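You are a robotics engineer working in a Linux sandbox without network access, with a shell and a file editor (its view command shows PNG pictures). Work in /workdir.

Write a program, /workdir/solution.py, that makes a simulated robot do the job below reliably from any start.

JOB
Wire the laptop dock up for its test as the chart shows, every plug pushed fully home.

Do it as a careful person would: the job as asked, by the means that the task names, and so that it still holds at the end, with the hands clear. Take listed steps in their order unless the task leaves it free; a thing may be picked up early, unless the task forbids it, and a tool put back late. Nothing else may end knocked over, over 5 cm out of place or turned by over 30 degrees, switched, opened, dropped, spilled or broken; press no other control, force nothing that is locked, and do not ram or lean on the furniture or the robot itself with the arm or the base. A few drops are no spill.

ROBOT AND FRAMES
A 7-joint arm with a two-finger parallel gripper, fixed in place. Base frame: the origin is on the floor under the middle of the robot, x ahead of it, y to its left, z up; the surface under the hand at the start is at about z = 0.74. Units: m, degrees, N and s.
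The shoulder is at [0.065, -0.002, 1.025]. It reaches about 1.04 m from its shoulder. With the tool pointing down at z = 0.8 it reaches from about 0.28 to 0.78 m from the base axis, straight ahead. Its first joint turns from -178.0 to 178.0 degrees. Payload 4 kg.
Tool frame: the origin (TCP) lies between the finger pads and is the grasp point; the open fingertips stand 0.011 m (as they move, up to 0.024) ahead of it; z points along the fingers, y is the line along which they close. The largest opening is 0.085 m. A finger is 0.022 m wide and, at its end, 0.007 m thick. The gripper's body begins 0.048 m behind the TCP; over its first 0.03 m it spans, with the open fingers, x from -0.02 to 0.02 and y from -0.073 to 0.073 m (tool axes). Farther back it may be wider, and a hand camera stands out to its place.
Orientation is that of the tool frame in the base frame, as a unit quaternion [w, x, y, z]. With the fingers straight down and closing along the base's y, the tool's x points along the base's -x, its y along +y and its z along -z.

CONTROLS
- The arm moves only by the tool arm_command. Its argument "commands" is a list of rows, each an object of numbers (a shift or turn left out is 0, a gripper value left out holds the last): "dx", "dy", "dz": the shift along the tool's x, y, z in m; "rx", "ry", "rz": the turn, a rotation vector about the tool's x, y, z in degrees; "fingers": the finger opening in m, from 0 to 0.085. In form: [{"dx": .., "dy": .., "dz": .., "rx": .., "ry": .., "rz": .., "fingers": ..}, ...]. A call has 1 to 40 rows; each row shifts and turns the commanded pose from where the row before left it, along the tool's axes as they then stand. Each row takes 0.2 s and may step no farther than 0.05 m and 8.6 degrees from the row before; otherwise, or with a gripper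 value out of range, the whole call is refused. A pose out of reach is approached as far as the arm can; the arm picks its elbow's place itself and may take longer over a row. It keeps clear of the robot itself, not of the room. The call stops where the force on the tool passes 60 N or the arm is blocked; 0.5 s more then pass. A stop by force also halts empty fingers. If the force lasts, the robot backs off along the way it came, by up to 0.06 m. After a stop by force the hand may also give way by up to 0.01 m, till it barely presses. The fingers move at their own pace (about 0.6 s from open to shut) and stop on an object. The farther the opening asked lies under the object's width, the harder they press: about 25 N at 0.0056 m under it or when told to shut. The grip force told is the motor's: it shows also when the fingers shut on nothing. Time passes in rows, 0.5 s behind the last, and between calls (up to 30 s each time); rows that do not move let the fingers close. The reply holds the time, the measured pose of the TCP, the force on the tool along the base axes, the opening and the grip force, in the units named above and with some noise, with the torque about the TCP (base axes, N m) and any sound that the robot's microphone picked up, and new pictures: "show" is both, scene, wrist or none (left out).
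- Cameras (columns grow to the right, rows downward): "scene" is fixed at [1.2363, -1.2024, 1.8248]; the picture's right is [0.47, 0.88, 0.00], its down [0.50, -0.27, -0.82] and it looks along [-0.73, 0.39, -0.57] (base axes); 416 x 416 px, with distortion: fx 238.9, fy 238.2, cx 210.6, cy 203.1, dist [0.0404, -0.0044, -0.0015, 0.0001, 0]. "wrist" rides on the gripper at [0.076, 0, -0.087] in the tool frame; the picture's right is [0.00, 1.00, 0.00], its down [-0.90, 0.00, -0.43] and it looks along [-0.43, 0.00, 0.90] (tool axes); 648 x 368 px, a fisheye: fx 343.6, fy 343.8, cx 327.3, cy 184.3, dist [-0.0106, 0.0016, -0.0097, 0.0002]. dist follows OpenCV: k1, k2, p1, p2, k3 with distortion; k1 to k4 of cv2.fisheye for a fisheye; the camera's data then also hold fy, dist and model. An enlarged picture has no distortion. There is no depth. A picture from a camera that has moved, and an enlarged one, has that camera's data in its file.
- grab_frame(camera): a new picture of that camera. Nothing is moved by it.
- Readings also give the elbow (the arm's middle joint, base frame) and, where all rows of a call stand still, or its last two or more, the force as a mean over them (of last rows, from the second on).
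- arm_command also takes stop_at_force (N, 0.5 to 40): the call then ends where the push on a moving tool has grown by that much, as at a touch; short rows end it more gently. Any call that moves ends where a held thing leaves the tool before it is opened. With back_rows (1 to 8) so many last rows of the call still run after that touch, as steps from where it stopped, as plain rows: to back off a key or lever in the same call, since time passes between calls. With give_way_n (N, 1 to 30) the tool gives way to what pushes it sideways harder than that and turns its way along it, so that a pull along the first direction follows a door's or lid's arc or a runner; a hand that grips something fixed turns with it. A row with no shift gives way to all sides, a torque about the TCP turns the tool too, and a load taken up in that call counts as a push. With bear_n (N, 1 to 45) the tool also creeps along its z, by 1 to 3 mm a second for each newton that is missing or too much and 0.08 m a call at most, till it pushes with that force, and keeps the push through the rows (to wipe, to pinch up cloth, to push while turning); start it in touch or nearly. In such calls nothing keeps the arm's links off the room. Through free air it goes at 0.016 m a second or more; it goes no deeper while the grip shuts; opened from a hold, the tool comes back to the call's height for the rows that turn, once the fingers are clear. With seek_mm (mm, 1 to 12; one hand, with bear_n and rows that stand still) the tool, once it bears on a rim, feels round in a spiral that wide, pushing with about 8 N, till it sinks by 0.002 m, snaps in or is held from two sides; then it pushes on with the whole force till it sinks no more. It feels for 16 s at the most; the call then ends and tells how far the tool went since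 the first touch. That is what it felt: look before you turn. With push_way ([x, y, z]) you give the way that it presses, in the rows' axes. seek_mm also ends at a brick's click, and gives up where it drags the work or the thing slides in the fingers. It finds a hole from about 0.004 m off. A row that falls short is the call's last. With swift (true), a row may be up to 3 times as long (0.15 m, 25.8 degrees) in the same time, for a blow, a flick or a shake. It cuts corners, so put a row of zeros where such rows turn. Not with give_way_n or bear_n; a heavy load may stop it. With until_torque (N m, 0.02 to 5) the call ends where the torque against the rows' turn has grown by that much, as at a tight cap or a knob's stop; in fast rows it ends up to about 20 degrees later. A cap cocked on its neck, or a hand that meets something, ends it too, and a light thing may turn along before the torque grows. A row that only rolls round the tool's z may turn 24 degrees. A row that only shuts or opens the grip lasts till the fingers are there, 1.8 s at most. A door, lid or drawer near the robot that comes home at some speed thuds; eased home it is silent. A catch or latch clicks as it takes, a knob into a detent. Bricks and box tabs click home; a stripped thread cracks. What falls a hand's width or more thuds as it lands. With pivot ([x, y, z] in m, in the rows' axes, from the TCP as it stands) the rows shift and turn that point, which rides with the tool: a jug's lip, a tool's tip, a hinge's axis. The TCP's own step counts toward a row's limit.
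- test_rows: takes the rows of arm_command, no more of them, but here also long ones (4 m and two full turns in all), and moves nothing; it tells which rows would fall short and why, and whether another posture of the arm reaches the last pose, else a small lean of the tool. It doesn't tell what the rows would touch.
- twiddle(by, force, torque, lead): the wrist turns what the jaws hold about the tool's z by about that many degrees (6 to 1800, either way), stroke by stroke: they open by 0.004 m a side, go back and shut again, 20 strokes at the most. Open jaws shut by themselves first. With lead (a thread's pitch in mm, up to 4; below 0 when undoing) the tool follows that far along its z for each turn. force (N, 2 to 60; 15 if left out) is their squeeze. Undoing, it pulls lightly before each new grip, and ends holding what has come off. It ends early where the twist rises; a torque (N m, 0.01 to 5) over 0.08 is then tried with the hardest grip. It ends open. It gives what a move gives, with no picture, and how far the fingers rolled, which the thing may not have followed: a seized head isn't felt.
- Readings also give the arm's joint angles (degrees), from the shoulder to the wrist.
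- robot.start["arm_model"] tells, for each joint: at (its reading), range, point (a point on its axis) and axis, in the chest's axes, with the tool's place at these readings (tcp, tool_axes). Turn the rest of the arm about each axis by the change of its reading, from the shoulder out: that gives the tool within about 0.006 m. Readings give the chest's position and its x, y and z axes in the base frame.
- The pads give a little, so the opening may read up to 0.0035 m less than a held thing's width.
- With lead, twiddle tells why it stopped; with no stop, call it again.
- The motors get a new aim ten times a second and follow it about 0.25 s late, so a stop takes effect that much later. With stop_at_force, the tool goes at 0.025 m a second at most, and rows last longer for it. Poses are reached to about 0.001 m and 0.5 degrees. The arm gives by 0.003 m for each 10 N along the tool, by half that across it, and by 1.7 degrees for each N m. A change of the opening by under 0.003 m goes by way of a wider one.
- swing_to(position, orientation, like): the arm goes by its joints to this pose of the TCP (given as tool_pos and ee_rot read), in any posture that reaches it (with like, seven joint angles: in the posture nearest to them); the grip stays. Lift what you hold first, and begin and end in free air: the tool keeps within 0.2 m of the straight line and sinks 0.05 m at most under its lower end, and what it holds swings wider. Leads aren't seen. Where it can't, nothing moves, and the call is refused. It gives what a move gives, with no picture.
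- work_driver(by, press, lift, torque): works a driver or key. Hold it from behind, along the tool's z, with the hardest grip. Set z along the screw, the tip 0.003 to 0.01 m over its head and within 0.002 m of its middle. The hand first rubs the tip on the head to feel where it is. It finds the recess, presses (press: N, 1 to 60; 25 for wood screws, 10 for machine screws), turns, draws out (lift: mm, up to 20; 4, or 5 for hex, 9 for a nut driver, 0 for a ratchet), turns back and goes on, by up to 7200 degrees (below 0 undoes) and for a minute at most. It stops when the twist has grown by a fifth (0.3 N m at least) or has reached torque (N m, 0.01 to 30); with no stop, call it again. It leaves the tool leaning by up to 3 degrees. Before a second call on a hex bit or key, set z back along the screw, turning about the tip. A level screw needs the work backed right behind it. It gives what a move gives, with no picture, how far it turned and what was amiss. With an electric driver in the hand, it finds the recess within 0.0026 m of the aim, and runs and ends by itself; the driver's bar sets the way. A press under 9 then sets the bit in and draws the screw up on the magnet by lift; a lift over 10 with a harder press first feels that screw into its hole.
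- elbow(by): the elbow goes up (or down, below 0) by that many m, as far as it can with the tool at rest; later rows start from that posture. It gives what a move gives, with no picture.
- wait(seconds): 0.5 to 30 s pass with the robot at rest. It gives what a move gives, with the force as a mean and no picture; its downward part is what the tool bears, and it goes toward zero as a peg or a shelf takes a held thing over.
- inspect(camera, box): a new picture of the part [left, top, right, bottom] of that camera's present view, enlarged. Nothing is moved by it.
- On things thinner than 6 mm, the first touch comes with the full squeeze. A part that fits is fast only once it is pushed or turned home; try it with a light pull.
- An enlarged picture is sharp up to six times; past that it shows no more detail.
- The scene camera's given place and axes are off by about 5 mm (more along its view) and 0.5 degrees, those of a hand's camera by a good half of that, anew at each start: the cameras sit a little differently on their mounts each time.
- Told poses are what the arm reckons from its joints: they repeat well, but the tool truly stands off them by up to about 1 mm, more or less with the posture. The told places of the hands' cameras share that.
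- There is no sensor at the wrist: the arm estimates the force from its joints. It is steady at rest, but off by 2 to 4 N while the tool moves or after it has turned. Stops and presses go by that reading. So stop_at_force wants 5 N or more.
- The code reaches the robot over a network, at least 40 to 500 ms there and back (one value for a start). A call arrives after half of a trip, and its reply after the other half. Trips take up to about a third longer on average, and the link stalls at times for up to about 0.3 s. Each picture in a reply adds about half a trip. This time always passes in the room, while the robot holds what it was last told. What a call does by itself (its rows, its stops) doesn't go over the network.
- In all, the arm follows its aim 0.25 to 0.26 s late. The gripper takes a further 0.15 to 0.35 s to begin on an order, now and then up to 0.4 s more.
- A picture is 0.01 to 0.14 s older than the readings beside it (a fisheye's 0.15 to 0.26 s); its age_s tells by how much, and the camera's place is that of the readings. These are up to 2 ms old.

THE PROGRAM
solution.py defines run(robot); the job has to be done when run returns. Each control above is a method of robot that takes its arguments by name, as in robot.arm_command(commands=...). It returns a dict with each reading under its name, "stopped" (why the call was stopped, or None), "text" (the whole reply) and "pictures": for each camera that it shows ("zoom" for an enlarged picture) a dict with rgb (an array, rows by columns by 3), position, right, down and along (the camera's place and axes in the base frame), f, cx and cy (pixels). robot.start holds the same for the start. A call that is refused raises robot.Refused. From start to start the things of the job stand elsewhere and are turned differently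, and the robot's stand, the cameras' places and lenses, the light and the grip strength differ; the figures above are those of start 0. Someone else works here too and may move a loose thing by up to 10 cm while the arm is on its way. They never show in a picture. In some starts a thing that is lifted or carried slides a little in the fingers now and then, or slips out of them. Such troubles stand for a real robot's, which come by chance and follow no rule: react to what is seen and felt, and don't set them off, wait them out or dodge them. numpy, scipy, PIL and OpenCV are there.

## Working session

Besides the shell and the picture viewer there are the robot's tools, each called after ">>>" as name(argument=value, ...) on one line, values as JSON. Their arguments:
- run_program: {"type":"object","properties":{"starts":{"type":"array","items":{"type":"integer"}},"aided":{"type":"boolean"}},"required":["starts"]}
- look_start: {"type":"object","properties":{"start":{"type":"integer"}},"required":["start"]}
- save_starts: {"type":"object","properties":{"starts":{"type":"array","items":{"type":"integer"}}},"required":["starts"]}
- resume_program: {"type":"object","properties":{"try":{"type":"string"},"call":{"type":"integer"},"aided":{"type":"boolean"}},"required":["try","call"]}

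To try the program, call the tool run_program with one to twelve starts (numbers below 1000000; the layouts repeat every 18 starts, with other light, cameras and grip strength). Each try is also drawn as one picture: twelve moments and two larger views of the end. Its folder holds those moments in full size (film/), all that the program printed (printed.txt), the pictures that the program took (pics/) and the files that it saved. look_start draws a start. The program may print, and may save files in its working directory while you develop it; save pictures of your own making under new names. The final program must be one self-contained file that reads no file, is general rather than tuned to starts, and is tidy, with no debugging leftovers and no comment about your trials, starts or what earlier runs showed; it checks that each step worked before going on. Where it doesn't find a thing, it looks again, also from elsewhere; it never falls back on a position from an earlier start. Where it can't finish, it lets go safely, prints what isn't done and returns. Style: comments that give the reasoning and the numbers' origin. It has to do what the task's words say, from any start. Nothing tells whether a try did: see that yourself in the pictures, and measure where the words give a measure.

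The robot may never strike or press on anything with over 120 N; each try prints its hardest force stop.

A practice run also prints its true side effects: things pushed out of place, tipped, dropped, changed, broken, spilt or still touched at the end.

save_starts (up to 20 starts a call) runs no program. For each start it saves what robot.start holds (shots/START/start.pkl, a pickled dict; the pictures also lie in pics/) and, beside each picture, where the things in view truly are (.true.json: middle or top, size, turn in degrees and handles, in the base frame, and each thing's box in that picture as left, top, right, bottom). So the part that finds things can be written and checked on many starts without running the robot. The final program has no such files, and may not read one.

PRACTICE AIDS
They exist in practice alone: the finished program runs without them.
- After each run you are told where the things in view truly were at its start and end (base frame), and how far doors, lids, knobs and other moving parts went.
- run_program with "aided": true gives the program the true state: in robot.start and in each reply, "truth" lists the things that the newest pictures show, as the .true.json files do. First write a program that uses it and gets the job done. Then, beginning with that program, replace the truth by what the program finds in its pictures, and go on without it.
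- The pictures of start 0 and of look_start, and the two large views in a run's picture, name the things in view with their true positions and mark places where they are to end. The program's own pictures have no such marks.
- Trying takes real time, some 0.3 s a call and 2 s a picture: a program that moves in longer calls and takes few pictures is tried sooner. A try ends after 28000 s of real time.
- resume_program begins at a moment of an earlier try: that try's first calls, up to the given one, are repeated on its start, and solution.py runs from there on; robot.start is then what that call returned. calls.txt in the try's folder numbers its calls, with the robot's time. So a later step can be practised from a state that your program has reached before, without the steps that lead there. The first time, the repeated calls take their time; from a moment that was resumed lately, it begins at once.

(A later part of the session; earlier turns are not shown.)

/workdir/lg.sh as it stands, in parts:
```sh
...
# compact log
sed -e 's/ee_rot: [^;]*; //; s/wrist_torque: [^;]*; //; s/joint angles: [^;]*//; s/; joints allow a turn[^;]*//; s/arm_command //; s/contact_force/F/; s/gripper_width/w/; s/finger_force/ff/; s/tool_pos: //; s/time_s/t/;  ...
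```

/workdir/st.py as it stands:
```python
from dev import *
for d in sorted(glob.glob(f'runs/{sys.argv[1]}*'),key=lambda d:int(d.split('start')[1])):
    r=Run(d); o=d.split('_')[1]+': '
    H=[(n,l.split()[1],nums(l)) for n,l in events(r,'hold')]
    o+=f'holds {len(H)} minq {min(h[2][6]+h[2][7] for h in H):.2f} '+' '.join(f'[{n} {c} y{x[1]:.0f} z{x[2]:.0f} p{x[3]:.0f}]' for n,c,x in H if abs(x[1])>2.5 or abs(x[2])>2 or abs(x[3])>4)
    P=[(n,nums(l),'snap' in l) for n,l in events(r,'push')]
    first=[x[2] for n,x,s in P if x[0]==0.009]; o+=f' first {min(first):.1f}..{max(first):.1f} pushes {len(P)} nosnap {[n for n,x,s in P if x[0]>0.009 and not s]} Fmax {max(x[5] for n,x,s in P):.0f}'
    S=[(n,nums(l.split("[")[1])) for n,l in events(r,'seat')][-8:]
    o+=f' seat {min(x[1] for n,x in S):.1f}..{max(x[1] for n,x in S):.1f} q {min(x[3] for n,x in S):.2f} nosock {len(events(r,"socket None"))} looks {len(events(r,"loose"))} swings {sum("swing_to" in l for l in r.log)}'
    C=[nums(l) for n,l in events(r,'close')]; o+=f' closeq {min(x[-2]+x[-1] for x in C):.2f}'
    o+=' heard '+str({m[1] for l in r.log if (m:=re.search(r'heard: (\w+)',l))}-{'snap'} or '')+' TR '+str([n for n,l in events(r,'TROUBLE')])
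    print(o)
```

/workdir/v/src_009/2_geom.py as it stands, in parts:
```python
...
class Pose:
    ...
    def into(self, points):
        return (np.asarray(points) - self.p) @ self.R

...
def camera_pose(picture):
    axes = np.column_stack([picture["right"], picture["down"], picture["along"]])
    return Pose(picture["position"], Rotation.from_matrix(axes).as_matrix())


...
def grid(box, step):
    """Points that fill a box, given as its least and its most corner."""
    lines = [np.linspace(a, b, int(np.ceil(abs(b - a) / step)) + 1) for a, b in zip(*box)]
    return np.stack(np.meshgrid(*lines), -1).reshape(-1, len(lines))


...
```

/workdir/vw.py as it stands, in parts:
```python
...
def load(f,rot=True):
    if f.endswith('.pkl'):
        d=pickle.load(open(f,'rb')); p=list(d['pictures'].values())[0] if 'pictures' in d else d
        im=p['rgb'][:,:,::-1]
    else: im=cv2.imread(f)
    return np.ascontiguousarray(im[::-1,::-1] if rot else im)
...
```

>>> run_program(starts=[15,16,21,22,23,25,28,29,30,32,35,36], aided=true)

```text
start 15: the program ran to its end; ended at 409 s after 206 calls; force stops 0; side effects: none; picture: runs/010_start15/film.png
truly, at the start (base frame, m): yellow network lead middle [0.364, 0.365, 0.743]; yellow network plug middle [0.343, 0.44, 0.746], turned -13.0 degrees; yellow network plug middle [0.416, 0.423, 0.746], turned -13.0 degrees; black video lead middle [0.307, 0.364, 0.742]; black video plug middle [0.29, 0.536, 0.745], turned -48.0 degrees; black video plug middle [0.477, 0.331, 0.745], turned -48.0 degrees; blue data lead middle [0.515, 0.217, 0.743]; blue data plug middle [0.547, 0.293, 0.745], turned -57.0 degrees; blue data plug middle [0.597, 0.215, 0.745], turned -57.0 degrees; red power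 lead middle [0.497, 0.087, 0.735]; red power plug middle [0.469, 0.264, 0.745], turned -46.0 degrees; red power plug middle [0.674, 0.054, 0.745], turned -46.0 degrees; blue banded hard disk middle [0.753, -0.084, 0.796], turned -45.0 degrees; red banded hard disk middle [0.783, -0.114, 0.796], turned -45.0 degrees; grooved wall middle [0.733, -0.207, 0.771], turned -45.0 degrees; yellow banded hard disk middle [0.812, -0.144, 0.796], turned -45.0 degrees
truly, at the end (base frame, m): yellow network lead middle [0.403, 0.391, 0.776]; yellow network plug middle [0.425, 0.466, 0.782], turned -45.0 degrees; yellow network plug middle [0.478, 0.413, 0.782], turned -45.0 degrees; black video lead middle [0.338, 0.403, 0.756]; black video plug middle [0.311, 0.573, 0.782], turned -45.0 degrees; black video plug middle [0.507, 0.377, 0.782], turned -45.0 degrees; blue data lead middle [0.557, 0.231, 0.777]; blue data plug middle [0.572, 0.312, 0.782], turned -45.0 degrees; blue data plug middle [0.638, 0.246, 0.782], turned -45.0 degrees; red power lead middle [0.57, 0.169, 0.757]; red power plug middle [0.54, 0.345, 0.782], turned -45.0 degrees; red power plug middle [0.747, 0.137, 0.782], turned -45.0 degrees; wiring chart middle [0.68, 0.51, 0.915], turned -52.0 degrees
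All eight plugs are home.

start 16: the program ran to its end; ended at 451 s after 216 calls; force stops 0; side effects: none; picture: runs/010_start16/film.png
truly, at the start (base frame, m): yellow network lead middle [0.301, 0.356, 0.743]; yellow network plug middle [0.287, 0.432, 0.746], turned -18.0 degrees; yellow network plug middle [0.358, 0.408, 0.746], turned -18.0 degrees; black video lead middle [0.236, 0.364, 0.742]; black video plug middle [0.196, 0.532, 0.745], turned -40.0 degrees; black video plug middle [0.409, 0.354, 0.745], turned -40.0 degrees; blue data lead middle [0.434, 0.135, 0.743]; blue data plug middle [0.409, 0.213, 0.745], turned -17.0 degrees; blue data plug middle [0.498, 0.187, 0.745], turned -17.0 degrees; red power lead middle [0.385, 0.138, 0.736]; red power plug middle [0.35, 0.317, 0.746], turned -42.0 degrees; red power plug middle [0.561, 0.111, 0.745], turned -44.0 degrees; blue banded hard disk middle [0.682, -0.084, 0.796], turned -45.0 degrees; red banded hard disk middle [0.712, -0.114, 0.796], turned -45.0 degrees
truly, at the end (base frame, m): yellow network lead middle [0.332, 0.392, 0.776]; yellow network plug middle [0.354, 0.466, 0.782], turned -45.0 degrees; yellow network plug middle [0.407, 0.413, 0.782], turned -45.0 degrees; black video lead middle [0.266, 0.404, 0.756]; black video plug middle [0.24, 0.573, 0.782], turned -45.0 degrees; black video plug middle [0.436, 0.377, 0.782], turned -45.0 degrees; blue data lead middle [0.486, 0.231, 0.776]; blue data plug middle [0.501, 0.312, 0.782], turned -45.0 degrees; blue data plug middle [0.567, 0.246, 0.782], turned -45.0 degrees; red power lead middle [0.5, 0.168, 0.758]; red power plug middle [0.468, 0.344, 0.783], turned -45.0 degrees; red power plug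 middle [0.676, 0.137, 0.782], turned -45.0 degrees; wiring chart middle [0.668, 0.467, 0.915], turned -44.0 degrees
All eight plugs are home.

start 21: the program ran to its end; ended at 392 s after 197 calls; force stops 0; side effects: none; picture: runs/010_start21/film.png
truly, at the start (base frame, m): yellow network lead middle [0.329, 0.3, 0.747]; yellow network plug middle [0.326, 0.382, 0.746], turned -27.0 degrees; yellow network plug middle [0.407, 0.33, 0.749], turned -43.0 degrees; black video lead middle [0.28, 0.303, 0.742]; black video plug middle [0.224, 0.468, 0.745], turned -32.0 degrees; black video plug middle [0.453, 0.316, 0.745], turned -36.0 degrees; blue data lead middle [0.459, 0.119, 0.746]; blue data plug middle [0.465, 0.201, 0.745], turned -38.0 degrees; blue data plug middle [0.537, 0.146, 0.745], turned -37.0 degrees; red power lead middle [0.51, 0.095, 0.742]; red power plug middle [0.484, 0.274, 0.745], turned -46.0 degrees; red power plug middle [0.688, 0.062, 0.745], turned -46.0 degrees; blue banded hard disk middle [0.718, -0.12, 0.796], turned -45.0 degrees; red banded hard disk middle [0.747, -0.149, 0.796], turned -45.0 degrees; grooved wall middle [0.698, -0.243, 0.771], turned -45.0 degrees; grooved wall middle [0.654, -0.286, 0.771], turned -45.0 degrees
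truly, at the end (base frame, m): yellow network lead middle [0.368, 0.356, 0.781]; yellow network plug middle [0.39, 0.431, 0.782], turned -45.0 degrees; yellow network plug middle [0.443, 0.378, 0.782], turned -45.0 degrees; black video lead middle [0.302, 0.368, 0.756]; black video plug middle [0.276, 0.538, 0.782], turned -45.0 degrees; black video plug middle [0.472, 0.341, 0.782], turned -45.0 degrees; blue data lead middle [0.522, 0.195, 0.777]; blue data plug middle [0.537, 0.276, 0.782], turned -45.0 degrees; blue data plug middle [0.603, 0.211, 0.782], turned -45.0 degrees; red power lead middle [0.535, 0.133, 0.757]; red power plug middle [0.504, 0.309, 0.782], turned -45.0 degrees; red power plug middle [0.711, 0.102, 0.782], turned -45.0 degrees; wiring chart middle [0.689, 0.464, 0.915], turned -45.0 degrees
All eight plugs are home.

start 22: the program ran to its end; ended at 420 s after 211 calls; force stops 0; side effects: none; picture: runs/010_start22/film.png
truly, at the start (base frame, m): yellow network lead middle [0.332, 0.401, 0.743]; yellow network plug middle [0.348, 0.477, 0.746], turned -40.0 degrees; yellow network plug middle [0.405, 0.429, 0.746], turned -40.0 degrees; black video lead middle [0.23, 0.373, 0.742]; black video plug middle [0.253, 0.544, 0.745], turned -61.0 degrees; black video plug middle [0.387, 0.302, 0.745], turned -60.0 degrees; blue data plug middle [0.433, 0.267, 0.745], turned -37.0 degrees; blue data plug middle [0.507, 0.211, 0.745], turned -37.0 degrees; red power lead middle [0.391, 0.17, 0.731]; red power plug middle [0.374, 0.347, 0.746], turned -50.0 degrees; blue port board middle [0.011, 0.692, 0.758], turned -45.0 degrees; charging board middle [0.07, 0.752, 0.76], turned -45.0 degrees
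truly, at the end (base frame, m): yellow network lead middle [0.368, 0.427, 0.776]; yellow network plug middle [0.389, 0.502, 0.782], turned -45.0 degrees; yellow network plug middle [0.443, 0.448, 0.782], turned -45.0 degrees; black video lead middle [0.302, 0.438, 0.756]; black video plug middle [0.276, 0.608, 0.782], turned -45.0 degrees; black video plug middle [0.471, 0.412, 0.782], turned -45.0 degrees; blue data lead middle [0.522, 0.266, 0.778]; blue data plug middle [0.537, 0.347, 0.782], turned -45.0 degrees; blue data plug middle [0.603, 0.281, 0.782], turned -45.0 degrees; red power lead middle [0.534, 0.205, 0.757]; red power plug middle [0.504, 0.38, 0.782], turned -45.0 degrees; red power plug middle [0.712, 0.173, 0.782], turned -45.0 degrees; wiring chart middle [0.708, 0.475, 0.915], turned -37.0 degrees
All eight plugs are home.

start 23: the program ran to its end; ended at 55 s after 30 calls; force stops 0; side effects: none; picture: runs/010_start23/film.png
truly, at the start (base frame, m): yellow network lead middle [0.124, 0.473, 0.743]; yellow network plug middle [0.087, 0.541, 0.746], turned -1.0 degrees; yellow network plug middle [0.162, 0.541, 0.746], turned -1.0 degrees; black video lead middle [0.032, 0.378, 0.742]; black video plug middle [-0.074, 0.515, 0.745], turned -15.0 degrees; black video plug middle [0.193, 0.441, 0.745], turned -15.0 degrees; blue data lead middle [0.291, 0.38, 0.746]; blue data plug middle [0.257, 0.456, 0.746], turned -10.0 degrees; blue data plug middle [0.349, 0.439, 0.746], turned -9.0 degrees; red power lead middle [0.369, 0.407, 0.742]; red power plug middle [0.238, 0.531, 0.745], turned -8.0 degrees; red power plug middle [0.528, 0.491, 0.745], turned -8.0 degrees; blue port board middle [-0.332,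 0.447, 0.758], turned 0.0 degrees; charging board middle [-0.332, 0.531, 0.76], turned 0.0 degrees; wiring chart middle [0.173, 0.783, 0.915], turned -6.0 degrees; pink parts rest middle [-0.38, 0.483, 0.747], turned 0.0 degrees
truly, at the end (base frame, m): yellow network lead middle [0.124, 0.473, 0.743]; yellow network plug middle [0.087, 0.541, 0.746], turned -1.0 degrees; yellow network plug middle [0.162, 0.541, 0.746], turned -1.0 degrees; black video lead middle [0.032, 0.378, 0.742]; black video plug middle [-0.074, 0.515, 0.745], turned -15.0 degrees; black video plug middle [0.193, 0.441, 0.745], turned -15.0 degrees; blue data lead middle [0.291, 0.38, 0.746]; blue data plug middle [0.257, 0.456, 0.746], turned -10.0 degrees; blue data plug middle [0.349, 0.439, 0.746], turned -9.0 degrees; red power lead middle [0.369, 0.407, 0.742]; red power plug middle [0.238, 0.531, 0.745], turned -8.0 degrees; red power plug middle [0.528, 0.491, 0.745], turned -8.0 degrees; wiring chart middle [0.173, 0.783, 0.915], turned -6.0 degrees
While looking for the devices: the arm fell short (stopped in row 2: the arm was blocked (arm near the robot's body); the commanded pose is now the measured one).
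While looking for the devices: the arm fell short (stopped in row 1: the arm was blocked (arm near the robot's body); the commanded pose is now the measured one).
While looking for the devices: the arm fell short (by 0.079 m).
While looking for the devices: the arm fell short (by 0.161 m).
While looking for the devices: the arm fell short (by 0.162 m).
While looking for the devices: the arm fell short (by 0.162 m).
While looking for the devices: the arm fell short (by 0.162 m).
While looking for the devices: the arm fell short (by 0.162 m).
While looking for the devices: the arm fell short (by 0.162 m).
Stopped: the dock and its devices were not found.
Not done: all plugs

start 25: the program ran to its end; ended at 380 s after 205 calls; force stops 0; side effects: none; picture: runs/010_start25/film.png
truly, at the start (base frame, m): yellow network lead middle [0.368, 0.337, 0.743]; yellow network plug middle [0.367, 0.415, 0.746], turned -28.0 degrees; yellow network plug middle [0.434, 0.38, 0.746], turned -28.0 degrees; black video lead middle [0.27, 0.358, 0.742]; black video plug middle [0.284, 0.53, 0.745], turned -58.0 degrees; black video plug middle [0.431, 0.295, 0.745], turned -58.0 degrees; blue data plug middle [0.534, 0.238, 0.745], turned -33.0 degrees; blue data plug middle [0.612, 0.187, 0.745], turned -33.0 degrees; red power lead middle [0.543, 0.131, 0.742]; red power plug middle [0.534, 0.311, 0.745], turned -52.0 degrees; red power plug middle [0.716, 0.082, 0.745], turned -52.0 degrees; blue port board middle [0.046, 0.657, 0.758], turned -45.0 degrees; charging board middle [0.105, 0.716, 0.76], turned -45.0 degrees; pink parts rest middle [0.037, 0.716, 0.747], turned -45.0 degrees; laptop ram board middle [-0.012, 0.712, 0.756], turned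 -45.0 degrees
truly, at the end (base frame, m): yellow network lead middle [0.403, 0.392, 0.775]; yellow network plug middle [0.425, 0.466, 0.782], turned -45.0 degrees; yellow network plug middle [0.478, 0.413, 0.782], turned -45.0 degrees; black video lead middle [0.338, 0.403, 0.757]; black video plug middle [0.311, 0.573, 0.782], turned -45.0 degrees; black video plug middle [0.507, 0.377, 0.782], turned -45.0 degrees; blue data lead middle [0.557, 0.231, 0.777]; blue data plug middle [0.572, 0.312, 0.782], turned -45.0 degrees; blue data plug middle [0.638, 0.246, 0.782], turned -45.0 degrees; red power lead middle [0.57, 0.169, 0.757]; red power plug middle [0.54, 0.345, 0.782], turned -45.0 degrees; red power plug middle [0.747, 0.137, 0.782], turned -45.0 degrees; wiring chart middle [0.665, 0.503, 0.915], turned -47.0 degrees
All eight plugs are home.

start 28: the program ran to its end; ended at 434 s after 219 calls; force stops 0; side effects: none; picture: runs/010_start28/film.png
truly, at the start (base frame, m): yellow network lead middle [0.28, 0.381, 0.743]; yellow network plug middle [0.307, 0.454, 0.746], turned -49.0 degrees; yellow network plug middle [0.357, 0.398, 0.746], turned -48.0 degrees; black video lead middle [0.217, 0.369, 0.737]; black video plug middle [0.193, 0.54, 0.745], turned -46.0 degrees; black video plug middle [0.387, 0.342, 0.745], turned -46.0 degrees; blue data lead middle [0.495, 0.203, 0.743]; blue data plug middle [0.526, 0.28, 0.745], turned -56.0 degrees; blue data plug middle [0.578, 0.203, 0.745], turned -56.0 degrees; red power lead middle [0.444, 0.121, 0.732]; red power plug middle [0.391, 0.292, 0.746], turned -39.0 degrees; red power plug middle [0.621, 0.111, 0.745], turned -38.0 degrees; blue banded hard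 disk middle [0.718, -0.049, 0.796], turned -45.0 degrees; red banded hard disk middle [0.747, -0.078, 0.796], turned -45.0 degrees; yellow banded hard disk middle [0.777, -0.108, 0.796], turned -45.0 degrees; grooved wall middle [0.698, -0.172, 0.771], turned -45.0 degrees
truly, at the end (base frame, m): yellow network lead middle [0.368, 0.427, 0.776]; yellow network plug middle [0.39, 0.501, 0.782], turned -45.0 degrees; yellow network plug middle [0.443, 0.448, 0.782], turned -45.0 degrees; black video lead middle [0.303, 0.438, 0.757]; black video plug middle [0.276, 0.608, 0.782], turned -45.0 degrees; black video plug middle [0.472, 0.412, 0.782], turned -45.0 degrees; blue data lead middle [0.522, 0.266, 0.777]; blue data plug middle [0.537, 0.347, 0.782], turned -45.0 degrees; blue data plug middle [0.603, 0.281, 0.782], turned -45.0 degrees; red power lead middle [0.535, 0.204, 0.757]; red power plug middle [0.504, 0.38, 0.782], turned -45.0 degrees; red power plug middle [0.712, 0.173, 0.782], turned -45.0 degrees; wiring chart middle [0.586, 0.6, 0.915], turned -44.0 degrees
All eight plugs are home.

start 29: the program ran to its end; ended at 371 s after 208 calls; force stops 0; side effects: none; picture: runs/010_start29/film.png
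truly, at the start (base frame, m): yellow network lead middle [0.263, 0.251, 0.745]; yellow network plug middle [0.292, 0.323, 0.746], turned -51.0 degrees; yellow network plug middle [0.34, 0.265, 0.747], turned -52.0 degrees; black video lead middle [0.237, 0.311, 0.743]; black video plug middle [0.209, 0.482, 0.745], turned -44.0 degrees; black video plug middle [0.408, 0.289, 0.745], turned -44.0 degrees; blue data lead middle [0.431, 0.074, 0.743]; blue data plug middle [0.416, 0.154, 0.745], turned -25.0 degrees; blue data plug middle [0.5, 0.119, 0.745], turned -23.0 degrees; red power lead middle [0.442, 0.046, 0.742]; red power plug middle [0.44, 0.226, 0.745], turned -50.0 degrees; red power plug middle [0.613, -0.009, 0.745], turned -54.0 degrees; blue port board middle [-0.025, 0.586, 0.758], turned -45.0 degrees; charging board middle [0.035, 0.646, 0.76], turned -45.0 degrees
truly, at the end (base frame, m): yellow network lead middle [0.333, 0.321, 0.774]; yellow network plug middle [0.354, 0.395, 0.782], turned -45.0 degrees; yellow network plug middle [0.407, 0.342, 0.782], turned -45.0 degrees; black video lead middle [0.272, 0.348, 0.768]; black video plug middle [0.24, 0.502, 0.782], turned -45.0 degrees; black video plug middle [0.436, 0.306, 0.782], turned -45.0 degrees; blue data lead middle [0.486, 0.16, 0.775]; blue data plug middle [0.501, 0.241, 0.781], turned -45.0 degrees; blue data plug middle [0.567, 0.175, 0.782], turned -45.0 degrees; red power lead middle [0.5, 0.097, 0.757]; red power plug middle [0.469, 0.274, 0.782], turned -45.0 degrees; red power plug middle [0.676, 0.067, 0.782], turned -45.0 degrees; wiring chart middle [0.643, 0.417, 0.915], turned -43.0 degrees
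All eight plugs are home.

start 30: the program ran to its end; ended at 488 s after 206 calls; force stops 0; side effects: none; picture: runs/010_start30/film.png
truly, at the start (base frame, m): yellow network lead middle [0.327, 0.243, 0.743]; yellow network plug middle [0.303, 0.317, 0.746], turned -11.0 degrees; yellow network plug middle [0.377, 0.303, 0.746], turned -11.0 degrees; black video lead middle [0.219, 0.254, 0.742]; black video plug middle [0.24, 0.425, 0.745], turned -60.0 degrees; black video plug middle [0.378, 0.185, 0.745], turned -60.0 degrees; blue data lead middle [0.495, 0.093, 0.743]; blue data plug middle [0.51, 0.174, 0.745], turned -45.0 degrees; red power lead middle [0.46, -0.044, 0.731]; red power plug middle [0.38, 0.118, 0.746], turned -29.0 degrees; red power plug middle [0.637, -0.024, 0.745], turned -29.0 degrees; wiring chart middle [0.701, 0.335, 0.915], turned -38.0 degrees
truly, at the end (base frame, m): yellow network lead middle [0.368, 0.285, 0.776]; yellow network plug middle [0.39, 0.36, 0.782], turned -45.0 degrees; yellow network plug middle [0.443, 0.307, 0.782], turned -45.0 degrees; black video lead middle [0.302, 0.297, 0.756]; black video plug middle [0.276, 0.467, 0.782], turned -45.0 degrees; black video plug middle [0.472, 0.271, 0.782], turned -45.0 degrees; blue data lead middle [0.521, 0.125, 0.777]; blue data plug middle [0.537, 0.206, 0.782], turned -45.0 degrees; blue data plug middle [0.603, 0.14, 0.782], turned -45.0 degrees; red power lead middle [0.535, 0.063, 0.757]; red power plug middle [0.504, 0.238, 0.782], turned -45.0 degrees; red power plug middle [0.712, 0.031, 0.782], turned -45.0 degrees; wiring chart middle [0.701, 0.335, 0.915], turned -38.0 degrees
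All eight plugs are home.

start 32: the program ran to its end; ended at 441 s after 213 calls; force stops 0; side effects: none; picture: runs/010_start32/film.png
truly, at the start (base frame, m): yellow network lead middle [0.349, 0.463, 0.743]; yellow network plug middle [0.358, 0.54, 0.746], turned -35.0 degrees; yellow network plug middle [0.419, 0.497, 0.746], turned -35.0 degrees; black video lead middle [0.29, 0.438, 0.742]; black video plug middle [0.266, 0.609, 0.745], turned -45.0 degrees; black video plug middle [0.461, 0.412, 0.745], turned -45.0 degrees; blue data lead middle [0.523, 0.278, 0.743]; blue data plug middle [0.532, 0.36, 0.745], turned -40.0 degrees; blue data plug middle [0.603, 0.3, 0.745], turned -40.0 degrees; red power lead middle [0.497, 0.209, 0.742]; red power plug middle [0.508, 0.389, 0.745], turned -58.0 degrees; red power plug middle [0.663, 0.14, 0.745], turned -58.0 degrees; blue banded hard disk middle [0.753, -0.013, 0.796], turned -45.0 degrees; red banded hard disk middle [0.783, -0.043, 0.796], turned -45.0 degrees; grooved wall middle [0.689, -0.18, 0.771], turned -45.0 degrees; yellow banded hard disk middle [0.812, -0.073, 0.796], turned -45.0 degrees
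truly, at the end (base frame, m): yellow network lead middle [0.403, 0.462, 0.776]; yellow network plug middle [0.425, 0.537, 0.782], turned -45.0 degrees; yellow network plug middle [0.478, 0.484, 0.782], turned -45.0 degrees; black video lead middle [0.337, 0.474, 0.756]; black video plug middle [0.311, 0.644, 0.782], turned -45.0 degrees; black video plug middle [0.507, 0.448, 0.782], turned -45.0 degrees; blue data lead middle [0.557, 0.301, 0.778]; blue data plug middle [0.572, 0.382, 0.782], turned -45.0 degrees; blue data plug middle [0.638, 0.317, 0.782], turned -45.0 degrees; red power lead middle [0.57, 0.239, 0.757]; red power plug middle [0.54, 0.415, 0.782], turned -45.0 degrees; red power plug middle [0.747, 0.208, 0.782], turned -45.0 degrees; wiring chart middle [0.661, 0.57, 0.915], turned -40.0 degrees
All eight plugs are home.

start 35: the program ran to its end; ended at 384 s after 213 calls; force stops 0; side effects: none; picture: runs/010_start35/film.png
truly, at the start (base frame, m): yellow network lead middle [0.298, 0.279, 0.743]; yellow network plug middle [0.34, 0.345, 0.746], turned -61.0 degrees; yellow network plug middle [0.376, 0.279, 0.746], turned -61.0 degrees; black video lead middle [0.178, 0.245, 0.734]; black video plug middle [0.167, 0.416, 0.745], turned -50.0 degrees; black video plug middle [0.345, 0.204, 0.745], turned -49.0 degrees; blue data lead middle [0.432, 0.098, 0.743]; blue data plug middle [0.455, 0.177, 0.745], turned -50.0 degrees; blue data plug middle [0.515, 0.105, 0.745], turned -50.0 degrees; red power lead middle [0.454, 0.055, 0.742]; red power plug middle [0.44, 0.234, 0.745], turned -50.0 degrees; red power plug middle [0.628, 0.009, 0.745], turned -50.0 degrees; blue banded hard disk middle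 [0.682, -0.155, 0.796], turned -45.0 degrees; red banded hard disk middle [0.712, -0.185, 0.796], turned -45.0 degrees; grooved wall middle [0.663, -0.278, 0.771], turned -45.0 degrees; yellow banded hard disk middle [0.742, -0.214, 0.796], turned -45.0 degrees
truly, at the end (base frame, m): yellow network lead middle [0.333, 0.321, 0.776]; yellow network plug middle [0.354, 0.395, 0.782], turned -45.0 degrees; yellow network plug middle [0.407, 0.342, 0.782], turned -45.0 degrees; black video lead middle [0.267, 0.332, 0.756]; black video plug middle [0.24, 0.502, 0.782], turned -45.0 degrees; black video plug middle [0.436, 0.306, 0.782], turned -45.0 degrees; blue data lead middle [0.486, 0.16, 0.776]; blue data plug middle [0.502, 0.241, 0.782], turned -45.0 degrees; blue data plug middle [0.567, 0.175, 0.782], turned -45.0 degrees; red power lead middle [0.5, 0.097, 0.757]; red power plug middle [0.469, 0.274, 0.782], turned -45.0 degrees; red power plug middle [0.676, 0.067, 0.782], turned -45.0 degrees; wiring chart middle [0.667, 0.408, 0.915], turned -47.0 degrees
All eight plugs are home.

start 36: the program ran to its end; ended at 63 s after 32 calls; force stops 0; side effects: none; picture: runs/010_start36/film.png
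truly, at the start (base frame, m): yellow network lead middle [0.117, 0.416, 0.743]; yellow network plug middle [0.079, 0.484, 0.746], turned 0.0 degrees; yellow network plug middle [0.154, 0.485, 0.746], turned 1.0 degrees; black video lead middle [0.056, 0.356, 0.736]; black video plug middle [-0.059, 0.484, 0.745], turned -11.0 degrees; black video plug middle [0.214, 0.43, 0.746], turned -12.0 degrees; blue data lead middle [0.419, 0.469, 0.743]; blue data plug middle [0.348, 0.511, 0.745], turned 25.0 degrees; red power lead middle [0.308, 0.382, 0.742]; red power plug middle [0.218, 0.539, 0.745], turned -25.0 degrees; blue port board middle [-0.332, 0.447, 0.758], turned 0.0 degrees; charging board middle [-0.332, 0.531, 0.76], turned 0.0 degrees; pink parts rest middle [-0.38, 0.483, 0.747], turned 0.0 degrees; yellow clock cell middle [-0.382, 0.531, 0.757], turned 0.0 degrees; laptop ram board middle [-0.412, 0.445, 0.756], turned 0.0 degrees; wifi module middle [-0.43, 0.531, 0.756], turned 0.0 degrees
truly, at the end (base frame, m): yellow network lead middle [0.117, 0.416, 0.743]; yellow network plug middle [0.079, 0.484, 0.746], turned 0.0 degrees; yellow network plug middle [0.154, 0.485, 0.746], turned 1.0 degrees; black video lead middle [0.056, 0.356, 0.736]; black video plug middle [-0.059, 0.484, 0.745], turned -11.0 degrees; black video plug middle [0.214, 0.43, 0.746], turned -12.0 degrees; blue data lead middle [0.419, 0.469, 0.743]; blue data plug middle [0.348, 0.511, 0.745], turned 25.0 degrees; blue data plug middle [0.433, 0.55, 0.745], turned 25.0 degrees; red power lead middle [0.308, 0.382, 0.742]; red power plug middle [0.218, 0.539, 0.745], turned -25.0 degrees; red power plug middle [0.485, 0.417, 0.745], turned -25.0 degrees; wiring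 chart middle [0.177, 0.779, 0.915], turned 2.0 degrees
While looking for the devices: the arm fell short (by 0.091 m).
While looking for the devices: the arm fell short (by 0.167 m).
While looking for the devices: the arm fell short (by 0.167 m).
While looking for the devices: the arm fell short (by 0.167 m).
While looking for the devices: the arm fell short (by 0.167 m).
While looking for the devices: the arm fell short (by 0.167 m).
While looking for the devices: the arm fell short (by 0.167 m).
While looking for the devices: the arm fell short (by 0.167 m).
Stopped: the dock and its devices were not found.
Not done: all plugs
```

```bash
cd /workdir && for s in 23 36; do sed -e 's/ee_rot: [^;]*; //; s/wrist_torque: [^;]*; //; s/contact_force: [^;]*; //; s/gripper_width: [^;]*; //; s/finger_force: [^;]*; //; s/; joints allow a turn[^;]*//; s/; it has an f.*//' runs/010_start$s/log.txt | cut -c1-330 | head -32; echo; done; python3 st.py '010_start[123][^3]' 2>&1 | cut -c1-250
```

```text
1 arm_command rows=2 {} :: time_s: 1.0; tool_pos: [-0.0558, 0.4569, 1.0211]; joint angles: [94.4, 24.3, -14.9, 81.1, 6.3, 75.3, 70.4]; stops so far: 1; stopped in row 2: the arm was blocked (arm near the robot's body); the commanded pose is now the measured one
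2 arm_command rows=1 {} :: time_s: 1.9; tool_pos: [-0.0558, 0.4567, 1.0228]; joint angles: [94.2, 24.2, -15.1, 80.9, 6.4, 75.6, 70.4]; stops so far: 2; stopped in row 1: the arm was blocked (arm near the robot's body); the commanded pose is now the measured one
3 arm_command rows=1 {} :: time_s: 2.7; tool_pos: [-0.0557, 0.4568, 1.0391]; joint angles: [94.1, 23.8, -15.4, 78.6, 6.3, 78.4, 70.5]; stops so far: 2
4 swing_to rows=0 {} :: time_s: 8.0; tool_pos: [0.2556, 0.3295, 1.1101]; joint angles: [-8.5, 32.6, -108.4, 96.4, 40.8, 82.9, 139.1]; stops so far: 2
5 grab_frame rows=0 {'camera': 'wrist'} :: taken
6 arm_command rows=14 {} :: time_s: 11.6; tool_pos: [0.2169, 0.4545, 0.905]; mean force: [1.82, 1.52, 2.51]; joint angles: [10.9, 51.0, -82.3, 121.6, 83.0, 39.9, 133.5]; stops so far: 2
7 grab_frame rows=0 {'camera': 'wrist'} :: taken
# [7] match_row 0.7552 [0.2152 0.5899 0.742 ]
8 arm_command rows=7 {} :: time_s: 15.7; tool_pos: [0.215, 0.4878, 0.8744]; joint angles: [13.9, 60.3, -78.1, 127.4, 117.0, 40.1, 106.9]; stops so far: 2
9 inspect rows=0 {'camera': 'wrist', 'box': [144, 0, 510, 366]} :: 1.40 times
# [9] calib 4 [-0.0875  1.3799  0.3003 -0.1227 -0.0044 -1.1361  0.7653  0.0463 -0.0291 -0.0736] 0.0 0.0
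10 arm_command rows=12 {} :: time_s: 19.4; tool_pos: [0.215, 0.5752, 0.9177]; mean force: [1.82, 0.31, 3.74]; joint angles: [49.7, 61.6, -70.7, 61.4, 56.1, 88.5, 164.4]; stops so far: 2
11 inspect rows=0 {'camera': 'wrist', 'box': [144, 0, 510, 366]} :: 1.40 times
# [11] calib 8 [-0.1287 -0.7505  0.1096  0.0084 -0.0045 -1.5314  0.0749  0.0624 -0.0304 -0.0756] 0.0001 0.0
12 arm_command rows=6 {} :: time_s: 21.8; tool_pos: [0.2148, 0.4704, 1.0]; joint angles: [35.6, 49.4, -79.4, 77.5, 48.3, 90.2, 161.0]; stops so far: 2
13 swing_to rows=0 {} :: time_s: 25.8; tool_pos: [0.2718, 0.4703, 1.0]; joint angles: [36.4, 42.2, -59.4, 73.0, 35.7, 83.7, 97.8]; stops so far: 2
14 swing_to rows=0 {} :: time_s: 29.8; tool_pos: [0.3297, 0.4705, 0.9998]; joint angles: [41.1, 39.1, -38.1, 66.8, 22.9, 81.5, 32.0]; stops so far: 2
15 swing_to rows=0 {} :: time_s: 33.9; tool_pos: [0.3871, 0.4707, 1.0]; joint angles: [47.5, 39.8, -16.2, 58.8, 10.2, 82.8, -33.6]; stops so far: 2
16 swing_to rows=0 {} :: time_s: 37.6; tool_pos: [0.4449, 0.4703, 0.9996]; joint angles: [36.6, 41.6, -4.3, 59.2, -21.7, 78.2, -90.6]; stops so far: 2
17 arm_command rows=6 {} :: time_s: 39.4; tool_pos: [0.4448, 0.534, 0.8998]; mean force: [1.53, 5.04, -1.47]; joint angles: [41.4, 51.9, -4.2, 57.4, -22.1, 68.2, -90.9]; stops so far: 2
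18 inspect rows=0 {'camera': 'wrist', 'box': [146, 0, 512, 366]} :: 1.40 times
# [18] calib 12 [ 0.6042 -0.0978  0.126   0.0025 -0.453  -1.8863 -0.0247 -0.0203 -0.0749 -0.0586] 0.0001 0.0
19 arm_command rows=12 {} :: time_s: 43.0; tool_pos: [0.2552, 0.5334, 0.8996]; mean force: [0.48, 5.17, -2.26]; joint angles: [54.0, 36.6, -6.5, 88.9, -24.9, 47.2, -97.8]; stops so far: 2
20 inspect rows=0 {'camera': 'wrist', 'box': [146, 0, 512, 366]} :: 1.40 times
# [20] calib 16 [-0.1807  0.1835  0.1114 -0.0258 -0.2072 -1.8115  0.0759 -0.0354 -0.0826 -0.0402] 0.0001 0.0
21 arm_command rows=12 {} :: time_s: 46.5; tool_pos: [0.1911, 0.5254, 0.8996]; mean force: [3.42, 3.32, -1.34]; joint angles: [97.9, 28.5, 28.8, 107.9, -28.2, 24.9, -161.5]; stops so far: 2
22 inspect rows=0 {'camera': 'wrist', 'box': [144, 0, 510, 366]} :: 1.40 times
# [22] calib 20 [ 0.1493  0.0856  0.1196  0.0022 -0.317  -1.9143  0.0445 -0.0719 -0.0969 -0.0577] 0.0001 0.0
23 arm_command rows=11 {} :: time_s: 48.8; tool_pos: [0.1039, 0.5226, 0.8992]; joint angles: [97.5, 25.3, 14.7, 110.7, -11.1, 21.1, -175.3]; out of reach, approached as far as the arm can: row 6 (row 6: the arm would meet the robot's body; short by 0.024 m and 3.0 degrees); the forearm leant on something, up to 14 N; stops so fa
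24 arm_command rows=5 {} :: time_s: 49.6; tool_pos: [0.1045, 0.5229, 0.8993]; joint angles: [97.2, 25.3, 14.5, 110.7, -11.2, 21.1, -175.1]; out of reach, approached as far as the arm can: row 1 (row 1: the arm would meet the robot's body; short by 0.028 m and 0.0 degrees); stops so far: 2
25 arm_command rows=1 {} :: time_s: 50.4; tool_pos: [0.1044, 0.5228, 0.8992]; mean force: [1.87, 3.15, -0.26]; joint angles: [97.2, 25.3, 14.5, 110.7, -11.2, 21.1, -175.1]; stops so far: 2
26 arm_command rows=1 {} :: time_s: 51.2; tool_pos: [0.1045, 0.5228, 0.8992]; mean force: [1.83, 3.09, -0.39]; joint angles: [97.2, 25.3, 14.5, 110.7, -11.2, 21.1, -175.1]; stops so far: 2

1 arm_command rows=1 {} :: time_s: 1.4; tool_pos: [-0.1614, 0.4301, 1.0404]; joint angles: [93.4, 29.8, -40.5, 75.1, 19.0, 81.8, 47.4]
2 swing_to rows=0 {} :: time_s: 6.9; tool_pos: [-0.1244, 0.3297, 1.1098]; joint angles: [50.2, 32.3, -109.2, 97.0, 40.1, 82.8, 139.4]
3 grab_frame rows=0 {'camera': 'wrist'} :: taken
4 arm_command rows=1 {} :: time_s: 8.3; tool_pos: [-0.1245, 0.3297, 1.1098]; mean force: [-0.15, -1.15, -0.92]; joint angles: [50.2, 32.2, -109.1, 97.0, 40.1, 82.8, 139.4]
5 swing_to rows=0 {} :: time_s: 11.8; tool_pos: [0.2554, 0.3292, 1.1101]; joint angles: [-8.5, 32.9, -108.5, 96.3, 40.7, 83.2, 139.1]
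6 grab_frame rows=0 {'camera': 'wrist'} :: taken
7 arm_command rows=14 {} :: time_s: 15.8; tool_pos: [0.2163, 0.4515, 0.9047]; mean force: [-0.4, 2.65, -1.52]; joint angles: [10.5, 50.9, -82.5, 122.3, 83.9, 39.8, 132.4]
8 grab_frame rows=0 {'camera': 'wrist'} :: taken
# [8] match_row 0.7426 [0.2166 0.592  0.738 ]
9 arm_command rows=7 {} :: time_s: 20.2; tool_pos: [0.2165, 0.49, 0.8702]; joint angles: [14.4, 61.7, -78.3, 127.3, 118.0, 41.7, 106.2]
10 inspect rows=0 {'camera': 'wrist', 'box': [144, 0, 510, 366]} :: 1.40 times
# [10] calib 4 [-0.2097  0.4574 -0.0225 -0.0003 -0.0046  0.0791 -0.0779 -0.0029 -0.0681 -0.1698] 0.0 0.0
11 arm_command rows=12 {} :: time_s: 24.3; tool_pos: [0.2178, 0.577, 0.917]; mean force: [1.37, 0.21, 0.43]; joint angles: [49.8, 62.0, -71.2, 60.8, 56.7, 88.9, 164.0]
12 inspect rows=0 {'camera': 'wrist', 'box': [146, 0, 512, 366]} :: 1.40 times
# [12] calib 8 [-0.2412 -1.693  -0.032   0.3774 -0.0041 -0.3906 -1.6529  0.0172  0.0492 -0.2597] 0.0001 0.0
13 arm_command rows=6 {} :: time_s: 27.1; tool_pos: [0.2171, 0.4698, 1.0]; joint angles: [35.3, 49.8, -80.0, 77.4, 48.8, 90.6, 160.2]
14 swing_to rows=0 {} :: time_s: 31.2; tool_pos: [0.2745, 0.4698, 1.0003]; joint angles: [35.9, 42.7, -60.2, 72.7, 36.2, 84.2, 97.4]
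15 swing_to rows=0 {} :: time_s: 35.4; tool_pos: [0.3317, 0.4705, 0.9995]; joint angles: [41.4, 38.9, -37.2, 66.7, 22.6, 81.3, 32.0]
16 swing_to rows=0 {} :: time_s: 39.6; tool_pos: [0.3889, 0.4703, 0.9999]; joint angles: [47.9, 39.8, -15.2, 58.7, 9.7, 82.8, -33.3]
17 swing_to rows=0 {} :: time_s: 43.4; tool_pos: [0.446, 0.4702, 1.0]; joint angles: [37.1, 41.6, -3.4, 58.9, -21.9, 78.5, -90.4]
18 arm_command rows=6 {} :: time_s: 45.4; tool_pos: [0.4457, 0.535, 0.8998]; mean force: [4.25, 1.56, -1.45]; joint angles: [41.6, 52.3, -3.5, 56.6, -22.7, 69.0, -90.9]
19 inspect rows=0 {'camera': 'wrist', 'box': [144, 0, 510, 366]} :: 1.40 times
# [19] calib 12 [-2.0112  0.1661 -0.0561  0.0185  1.4285 -0.3521 -1.6556 -0.0025  0.1866 -0.2751] 0.0001 0.0
20 arm_command rows=12 {} :: time_s: 49.2; tool_pos: [0.2545, 0.5355, 0.8997]; mean force: [3.18, -0.66, 0.11]; joint angles: [54.5, 36.8, -5.8, 88.4, -25.5, 47.7, -97.7]
21 inspect rows=0 {'camera': 'wrist', 'box': [142, 0, 508, 366]} :: 1.40 times
# [21] calib 16 [-0.1369 -0.0113 -0.0645 -0.0144  1.5436 -0.3967 -1.6932 -0.0178  0.1881 -0.2634] 0.0001 0.0
22 arm_command rows=12 {} :: time_s: 53.0; tool_pos: [0.1909, 0.5262, 0.8997]; mean force: [3.56, 1.16, -0.85]; joint angles: [96.7, 28.2, 26.7, 107.7, -24.8, 24.3, -164.8]
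23 inspect rows=0 {'camera': 'wrist', 'box': [141, 0, 507, 366]} :: 1.40 times
# [23] calib 20 [-0.1411 -0.2059 -0.0935 -0.0002  1.9255 -0.6754 -1.8521 -0.0891  0.158  -0.2975] 0.0001 0.0
24 arm_command rows=11 {} :: time_s: 55.6; tool_pos: [0.1156, 0.5245, 0.8997]; joint angles: [96.6, 25.5, 15.1, 110.2, -11.4, 21.2, -175.6]; out of reach, approached as far as the arm can: row 5 (row 5: the arm would meet the robot's body; short by 0.007 m and 1.0 degrees)
25 arm_command rows=5 {} :: time_s: 56.6; tool_pos: [0.1153, 0.5246, 0.8998]; joint angles: [96.5, 25.5, 15.0, 110.2, -11.5, 21.3, -175.4]; out of reach, approached as far as the arm can: row 1 (row 1: the arm would meet the robot's body; short by 0.028 m and 0.0 degrees)
26 arm_command rows=1 {} :: time_s: 57.5; tool_pos: [0.1153, 0.5246, 0.8997]; mean force: [2.69, 1.39, -3.68]; joint angles: [96.5, 25.5, 15.0, 110.2, -11.5, 21.3, -175.4]

Traceback (most recent call last):
  File "/workdir/st.py", line 3, in <module>
    r=Run(d); o=d.split('_')[1]+': '
  File "/workdir/dev.py", line 12, in __init__
    l=[x for x in s.log if ' ROW ' in x][-1]; s.ncal=int(re.match(r'# \[(\d+)',l)[1])
      ~~~~~~~~~~~~~~~~~~~~~~~~~~~~~~~~~~^^^^
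IndexError: list index out of range
```

```bash
cd /workdir && ls runs/010_start23/film; grep -l -E "leant|robot's body|blocked" runs/*/log.txt; grep -h -o -E "[^;]*leant[^;]*" runs/*/log.txt; grep -h -o -E "REFUSED.*" runs/0{08,09,10}*/log.txt | sort | uniq -c | sort -rn | head; python3 - <<'EOF'
import cv2,glob,numpy as np,pickle
fs=sorted(glob.glob('runs/010_start23/film/*'))
for f in fs: print(f,cv2.imread(f).shape)
s=pickle.load(open('runs/010_start23/c000.pkl','rb')); print({k:v for k,v in s.items() if k not in('pictures','truth')})
EOF
```

```text
00_0s.png
01_8s.png
02_16s.png
03_16s.png
04_22s.png
05_30s.png
06_38s.png
07_43s.png
08_49s.png
09_49s.png
10_54s.png
11_55s.png
runs/010_start23/log.txt
runs/010_start36/log.txt
 the forearm leant on something, up to 14 N
     12 REFUSED it found no way there; nothing moved
runs/010_start23/film/00_0s.png (400, 640, 3)
runs/010_start23/film/01_8s.png (400, 640, 3)
runs/010_start23/film/02_16s.png (400, 640, 3)
runs/010_start23/film/03_16s.png (400, 640, 3)
runs/010_start23/film/04_22s.png (400, 640, 3)
runs/010_start23/film/05_30s.png (400, 640, 3)
runs/010_start23/film/06_38s.png (400, 640, 3)
runs/010_start23/film/07_43s.png (400, 640, 3)
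runs/010_start23/film/08_49s.png (400, 640, 3)
runs/010_start23/film/09_49s.png (400, 640, 3)
runs/010_start23/film/10_54s.png (400, 640, 3)
runs/010_start23/film/11_55s.png (400, 640, 3)
{'stopped': None, 'text': 'time_s: 0.0\ntool_pos: [-0.0558, 0.4567, 1.0098]\nee_rot: [0.0, 0.0, 1.0, 0.0]\ncontact_force: [0.0, 0.0, 0.0]\nwrist_torque: [0.0, 0.0, 0.0]\ngripper_width: 0.0852\nfinger_force: 0.0\njoint angles: [94.6, 24.7, -14.5, 82.5, 6.3, 73.5, 70.4]\nelbow: [0.0519, 0.1739, 1.4082]\nchest position: [-0.0, 0.0001, 1.0249]\nchest axes: [[1.0, -0.0004, 0.0], [0.0004, 1.0, 0.0], [0.0, 0.0, 1.0]]', 'time_s': 0.0, 'tool_pos': [-0.0558, 0.4567, 1.0098], 'ee_rot': [0.0, 0.0, 1.0, 0.0], 'contact_force': [0.0, 0.0, 0.0], 'wrist_torque': [0.0, 0.0, 0.0], 'gripper_width': 0.0852, 'finger_force': 0.0, 'joint angles': [94.6, 24.7, -14.5, 82.5, 6.3, 73.5, 70.4], 'elbow': [0.0519, 0.1739, 1.4082], 'chest position': [-0.0, 0.0001, 1.0249], 'chest axes': [[1.0, -0.0004, 0.0], [0.0004, 1.0, 0.0], [0.0, 0.0, 1.0]], 'arm_model': {'at': [94.61, 24.72, -14.47, 82.52, 6.26, 73.51, 70.42], 'range': [[-175.0, 175.0], [-126.0, 126.0], [-175.0, 175.0], [2.0, 145.0], [-175.0, 175.0], [-117.0, 117.0], [-175.0, 175.0]], 'point': [[0.06, 0.0, -0.1284], [0.0654, 0.0004, 0.0], [0.0646, 0.0886, 0.1911], [0.0515, 0.1744, 0.3829], [-0.0215, 0.3608, 0.3245], [-0.0557, 0.4564, 0.2945], [-0.0559, 0.4564, 0.1271]], 'axis': [[0.0, 0.0, 1.0], [-0.9968, -0.0804, 0.0], [0.0336, -0.4168, -0.9084], [-0.9469, -0.3042, 0.1045], [0.3215, -0.9036, 0.2832], [-0.9421, -0.3352, 0.0], [0.0002, -0.0006, 1.0]], 'slides': [False, False, False, False, False, False, False], 'tcp': [-0.056, 0.4565, -0.015], 'tool_axes': [[-1.0, -0.0001, 0.0002], [-0.0001, 1.0, 0.0006], [-0.0002, 0.0006, -1.0]]}}
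```

View /workdir/runs/010_start23/film.png

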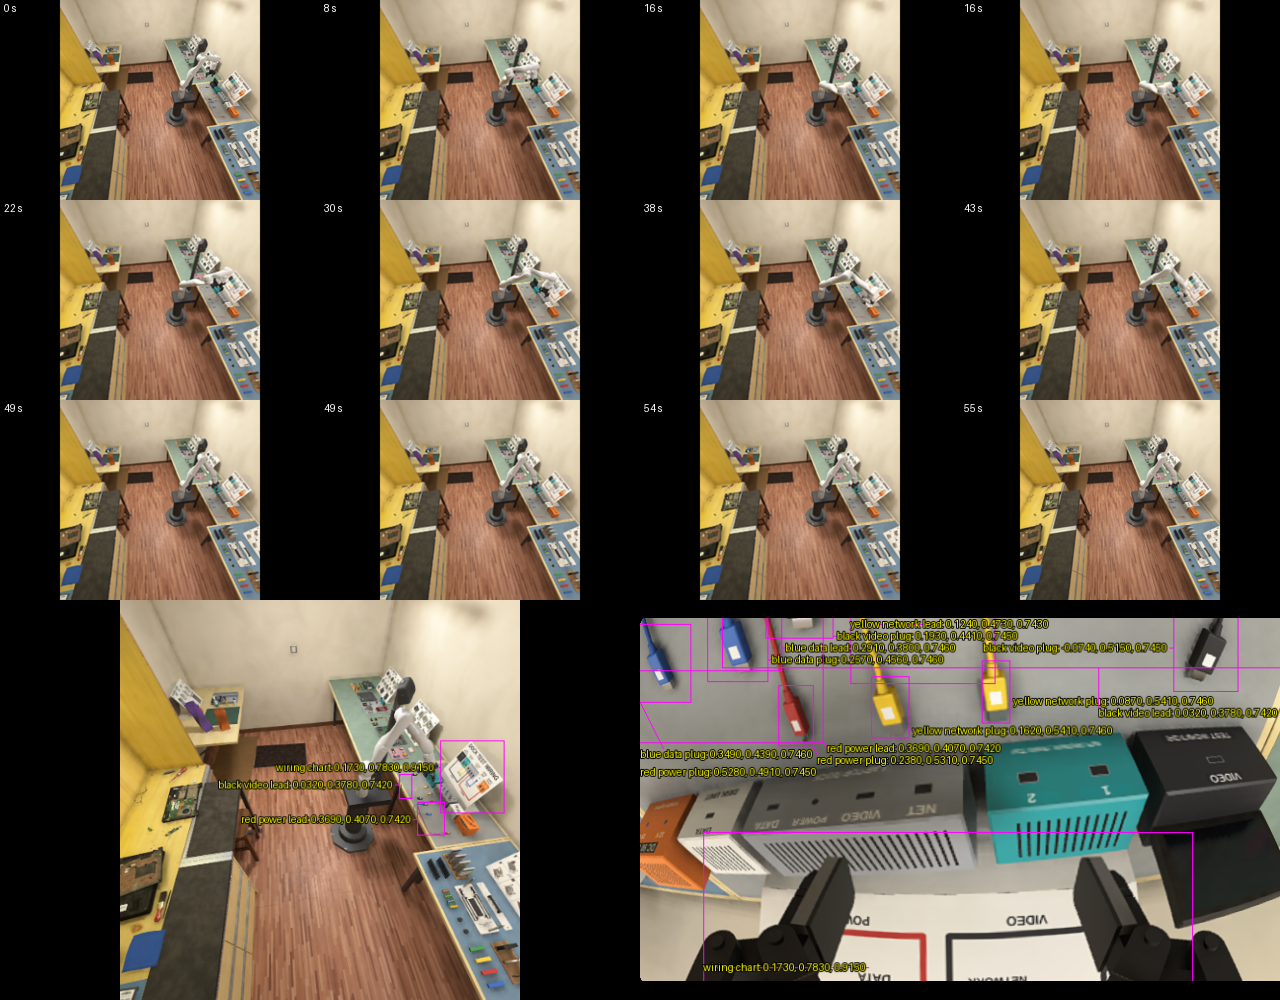

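```bash
cd /workdir && cat > t14.py <<'EOF'
from dev import *
ims=[]
def proj(pic,P):
    c=camera_pose(pic).into(P); 
    K=np.array([[pic['f'],0,pic['cx']],[0,pic.get('fy',pic['f']),pic['cy']],[0,0,1]])
    return cv2.projectPoints(np.float64(c).reshape(-1,1,3),np.zeros(3),np.zeros(3),K,np.array(pic.get('dist',[0]*5),float))[0][:,0]
for k in (0,1,2,3,5,6,7,8,11,12,13,17):
    s=pickle.load(open(f'shots/{k}/start.pkl','rb')); pic=s['pictures']['scene']; im=pic['rgb'][:,:,::-1]
    c=proj(pic,np.array([[0,0,1.2]]))[0]; x0,y0=int(c[0]-60),int(c[1]-80); Z=3.125
    M=np.float32([[Z,0,-x0*Z],[0,Z,-y0*Z]]); o=cv2.warpAffine(im,M,(375,500),flags=cv2.INTER_CUBIC)
    for x,col in ((0,(0,255,0)),(-0.1,(0,255,255)),(-0.2,(0,0,255))):
        for uv in proj(pic,np.array([[x,0,z] for z in np.arange(0.8,1.71,0.1)])): cv2.circle(o,tuple(np.int32((uv-[x0,y0])*Z)),2,col,-1)
    cv2.putText(o,f'{k} {np.round(pic["position"],1)}',(3,14),0,0.5,(255,0,255),1); ims.append(o)
cv2.imwrite('v/a.png',vw.grid(ims,4))
EOF
python3 t14.py
```

```text
(no output)
```

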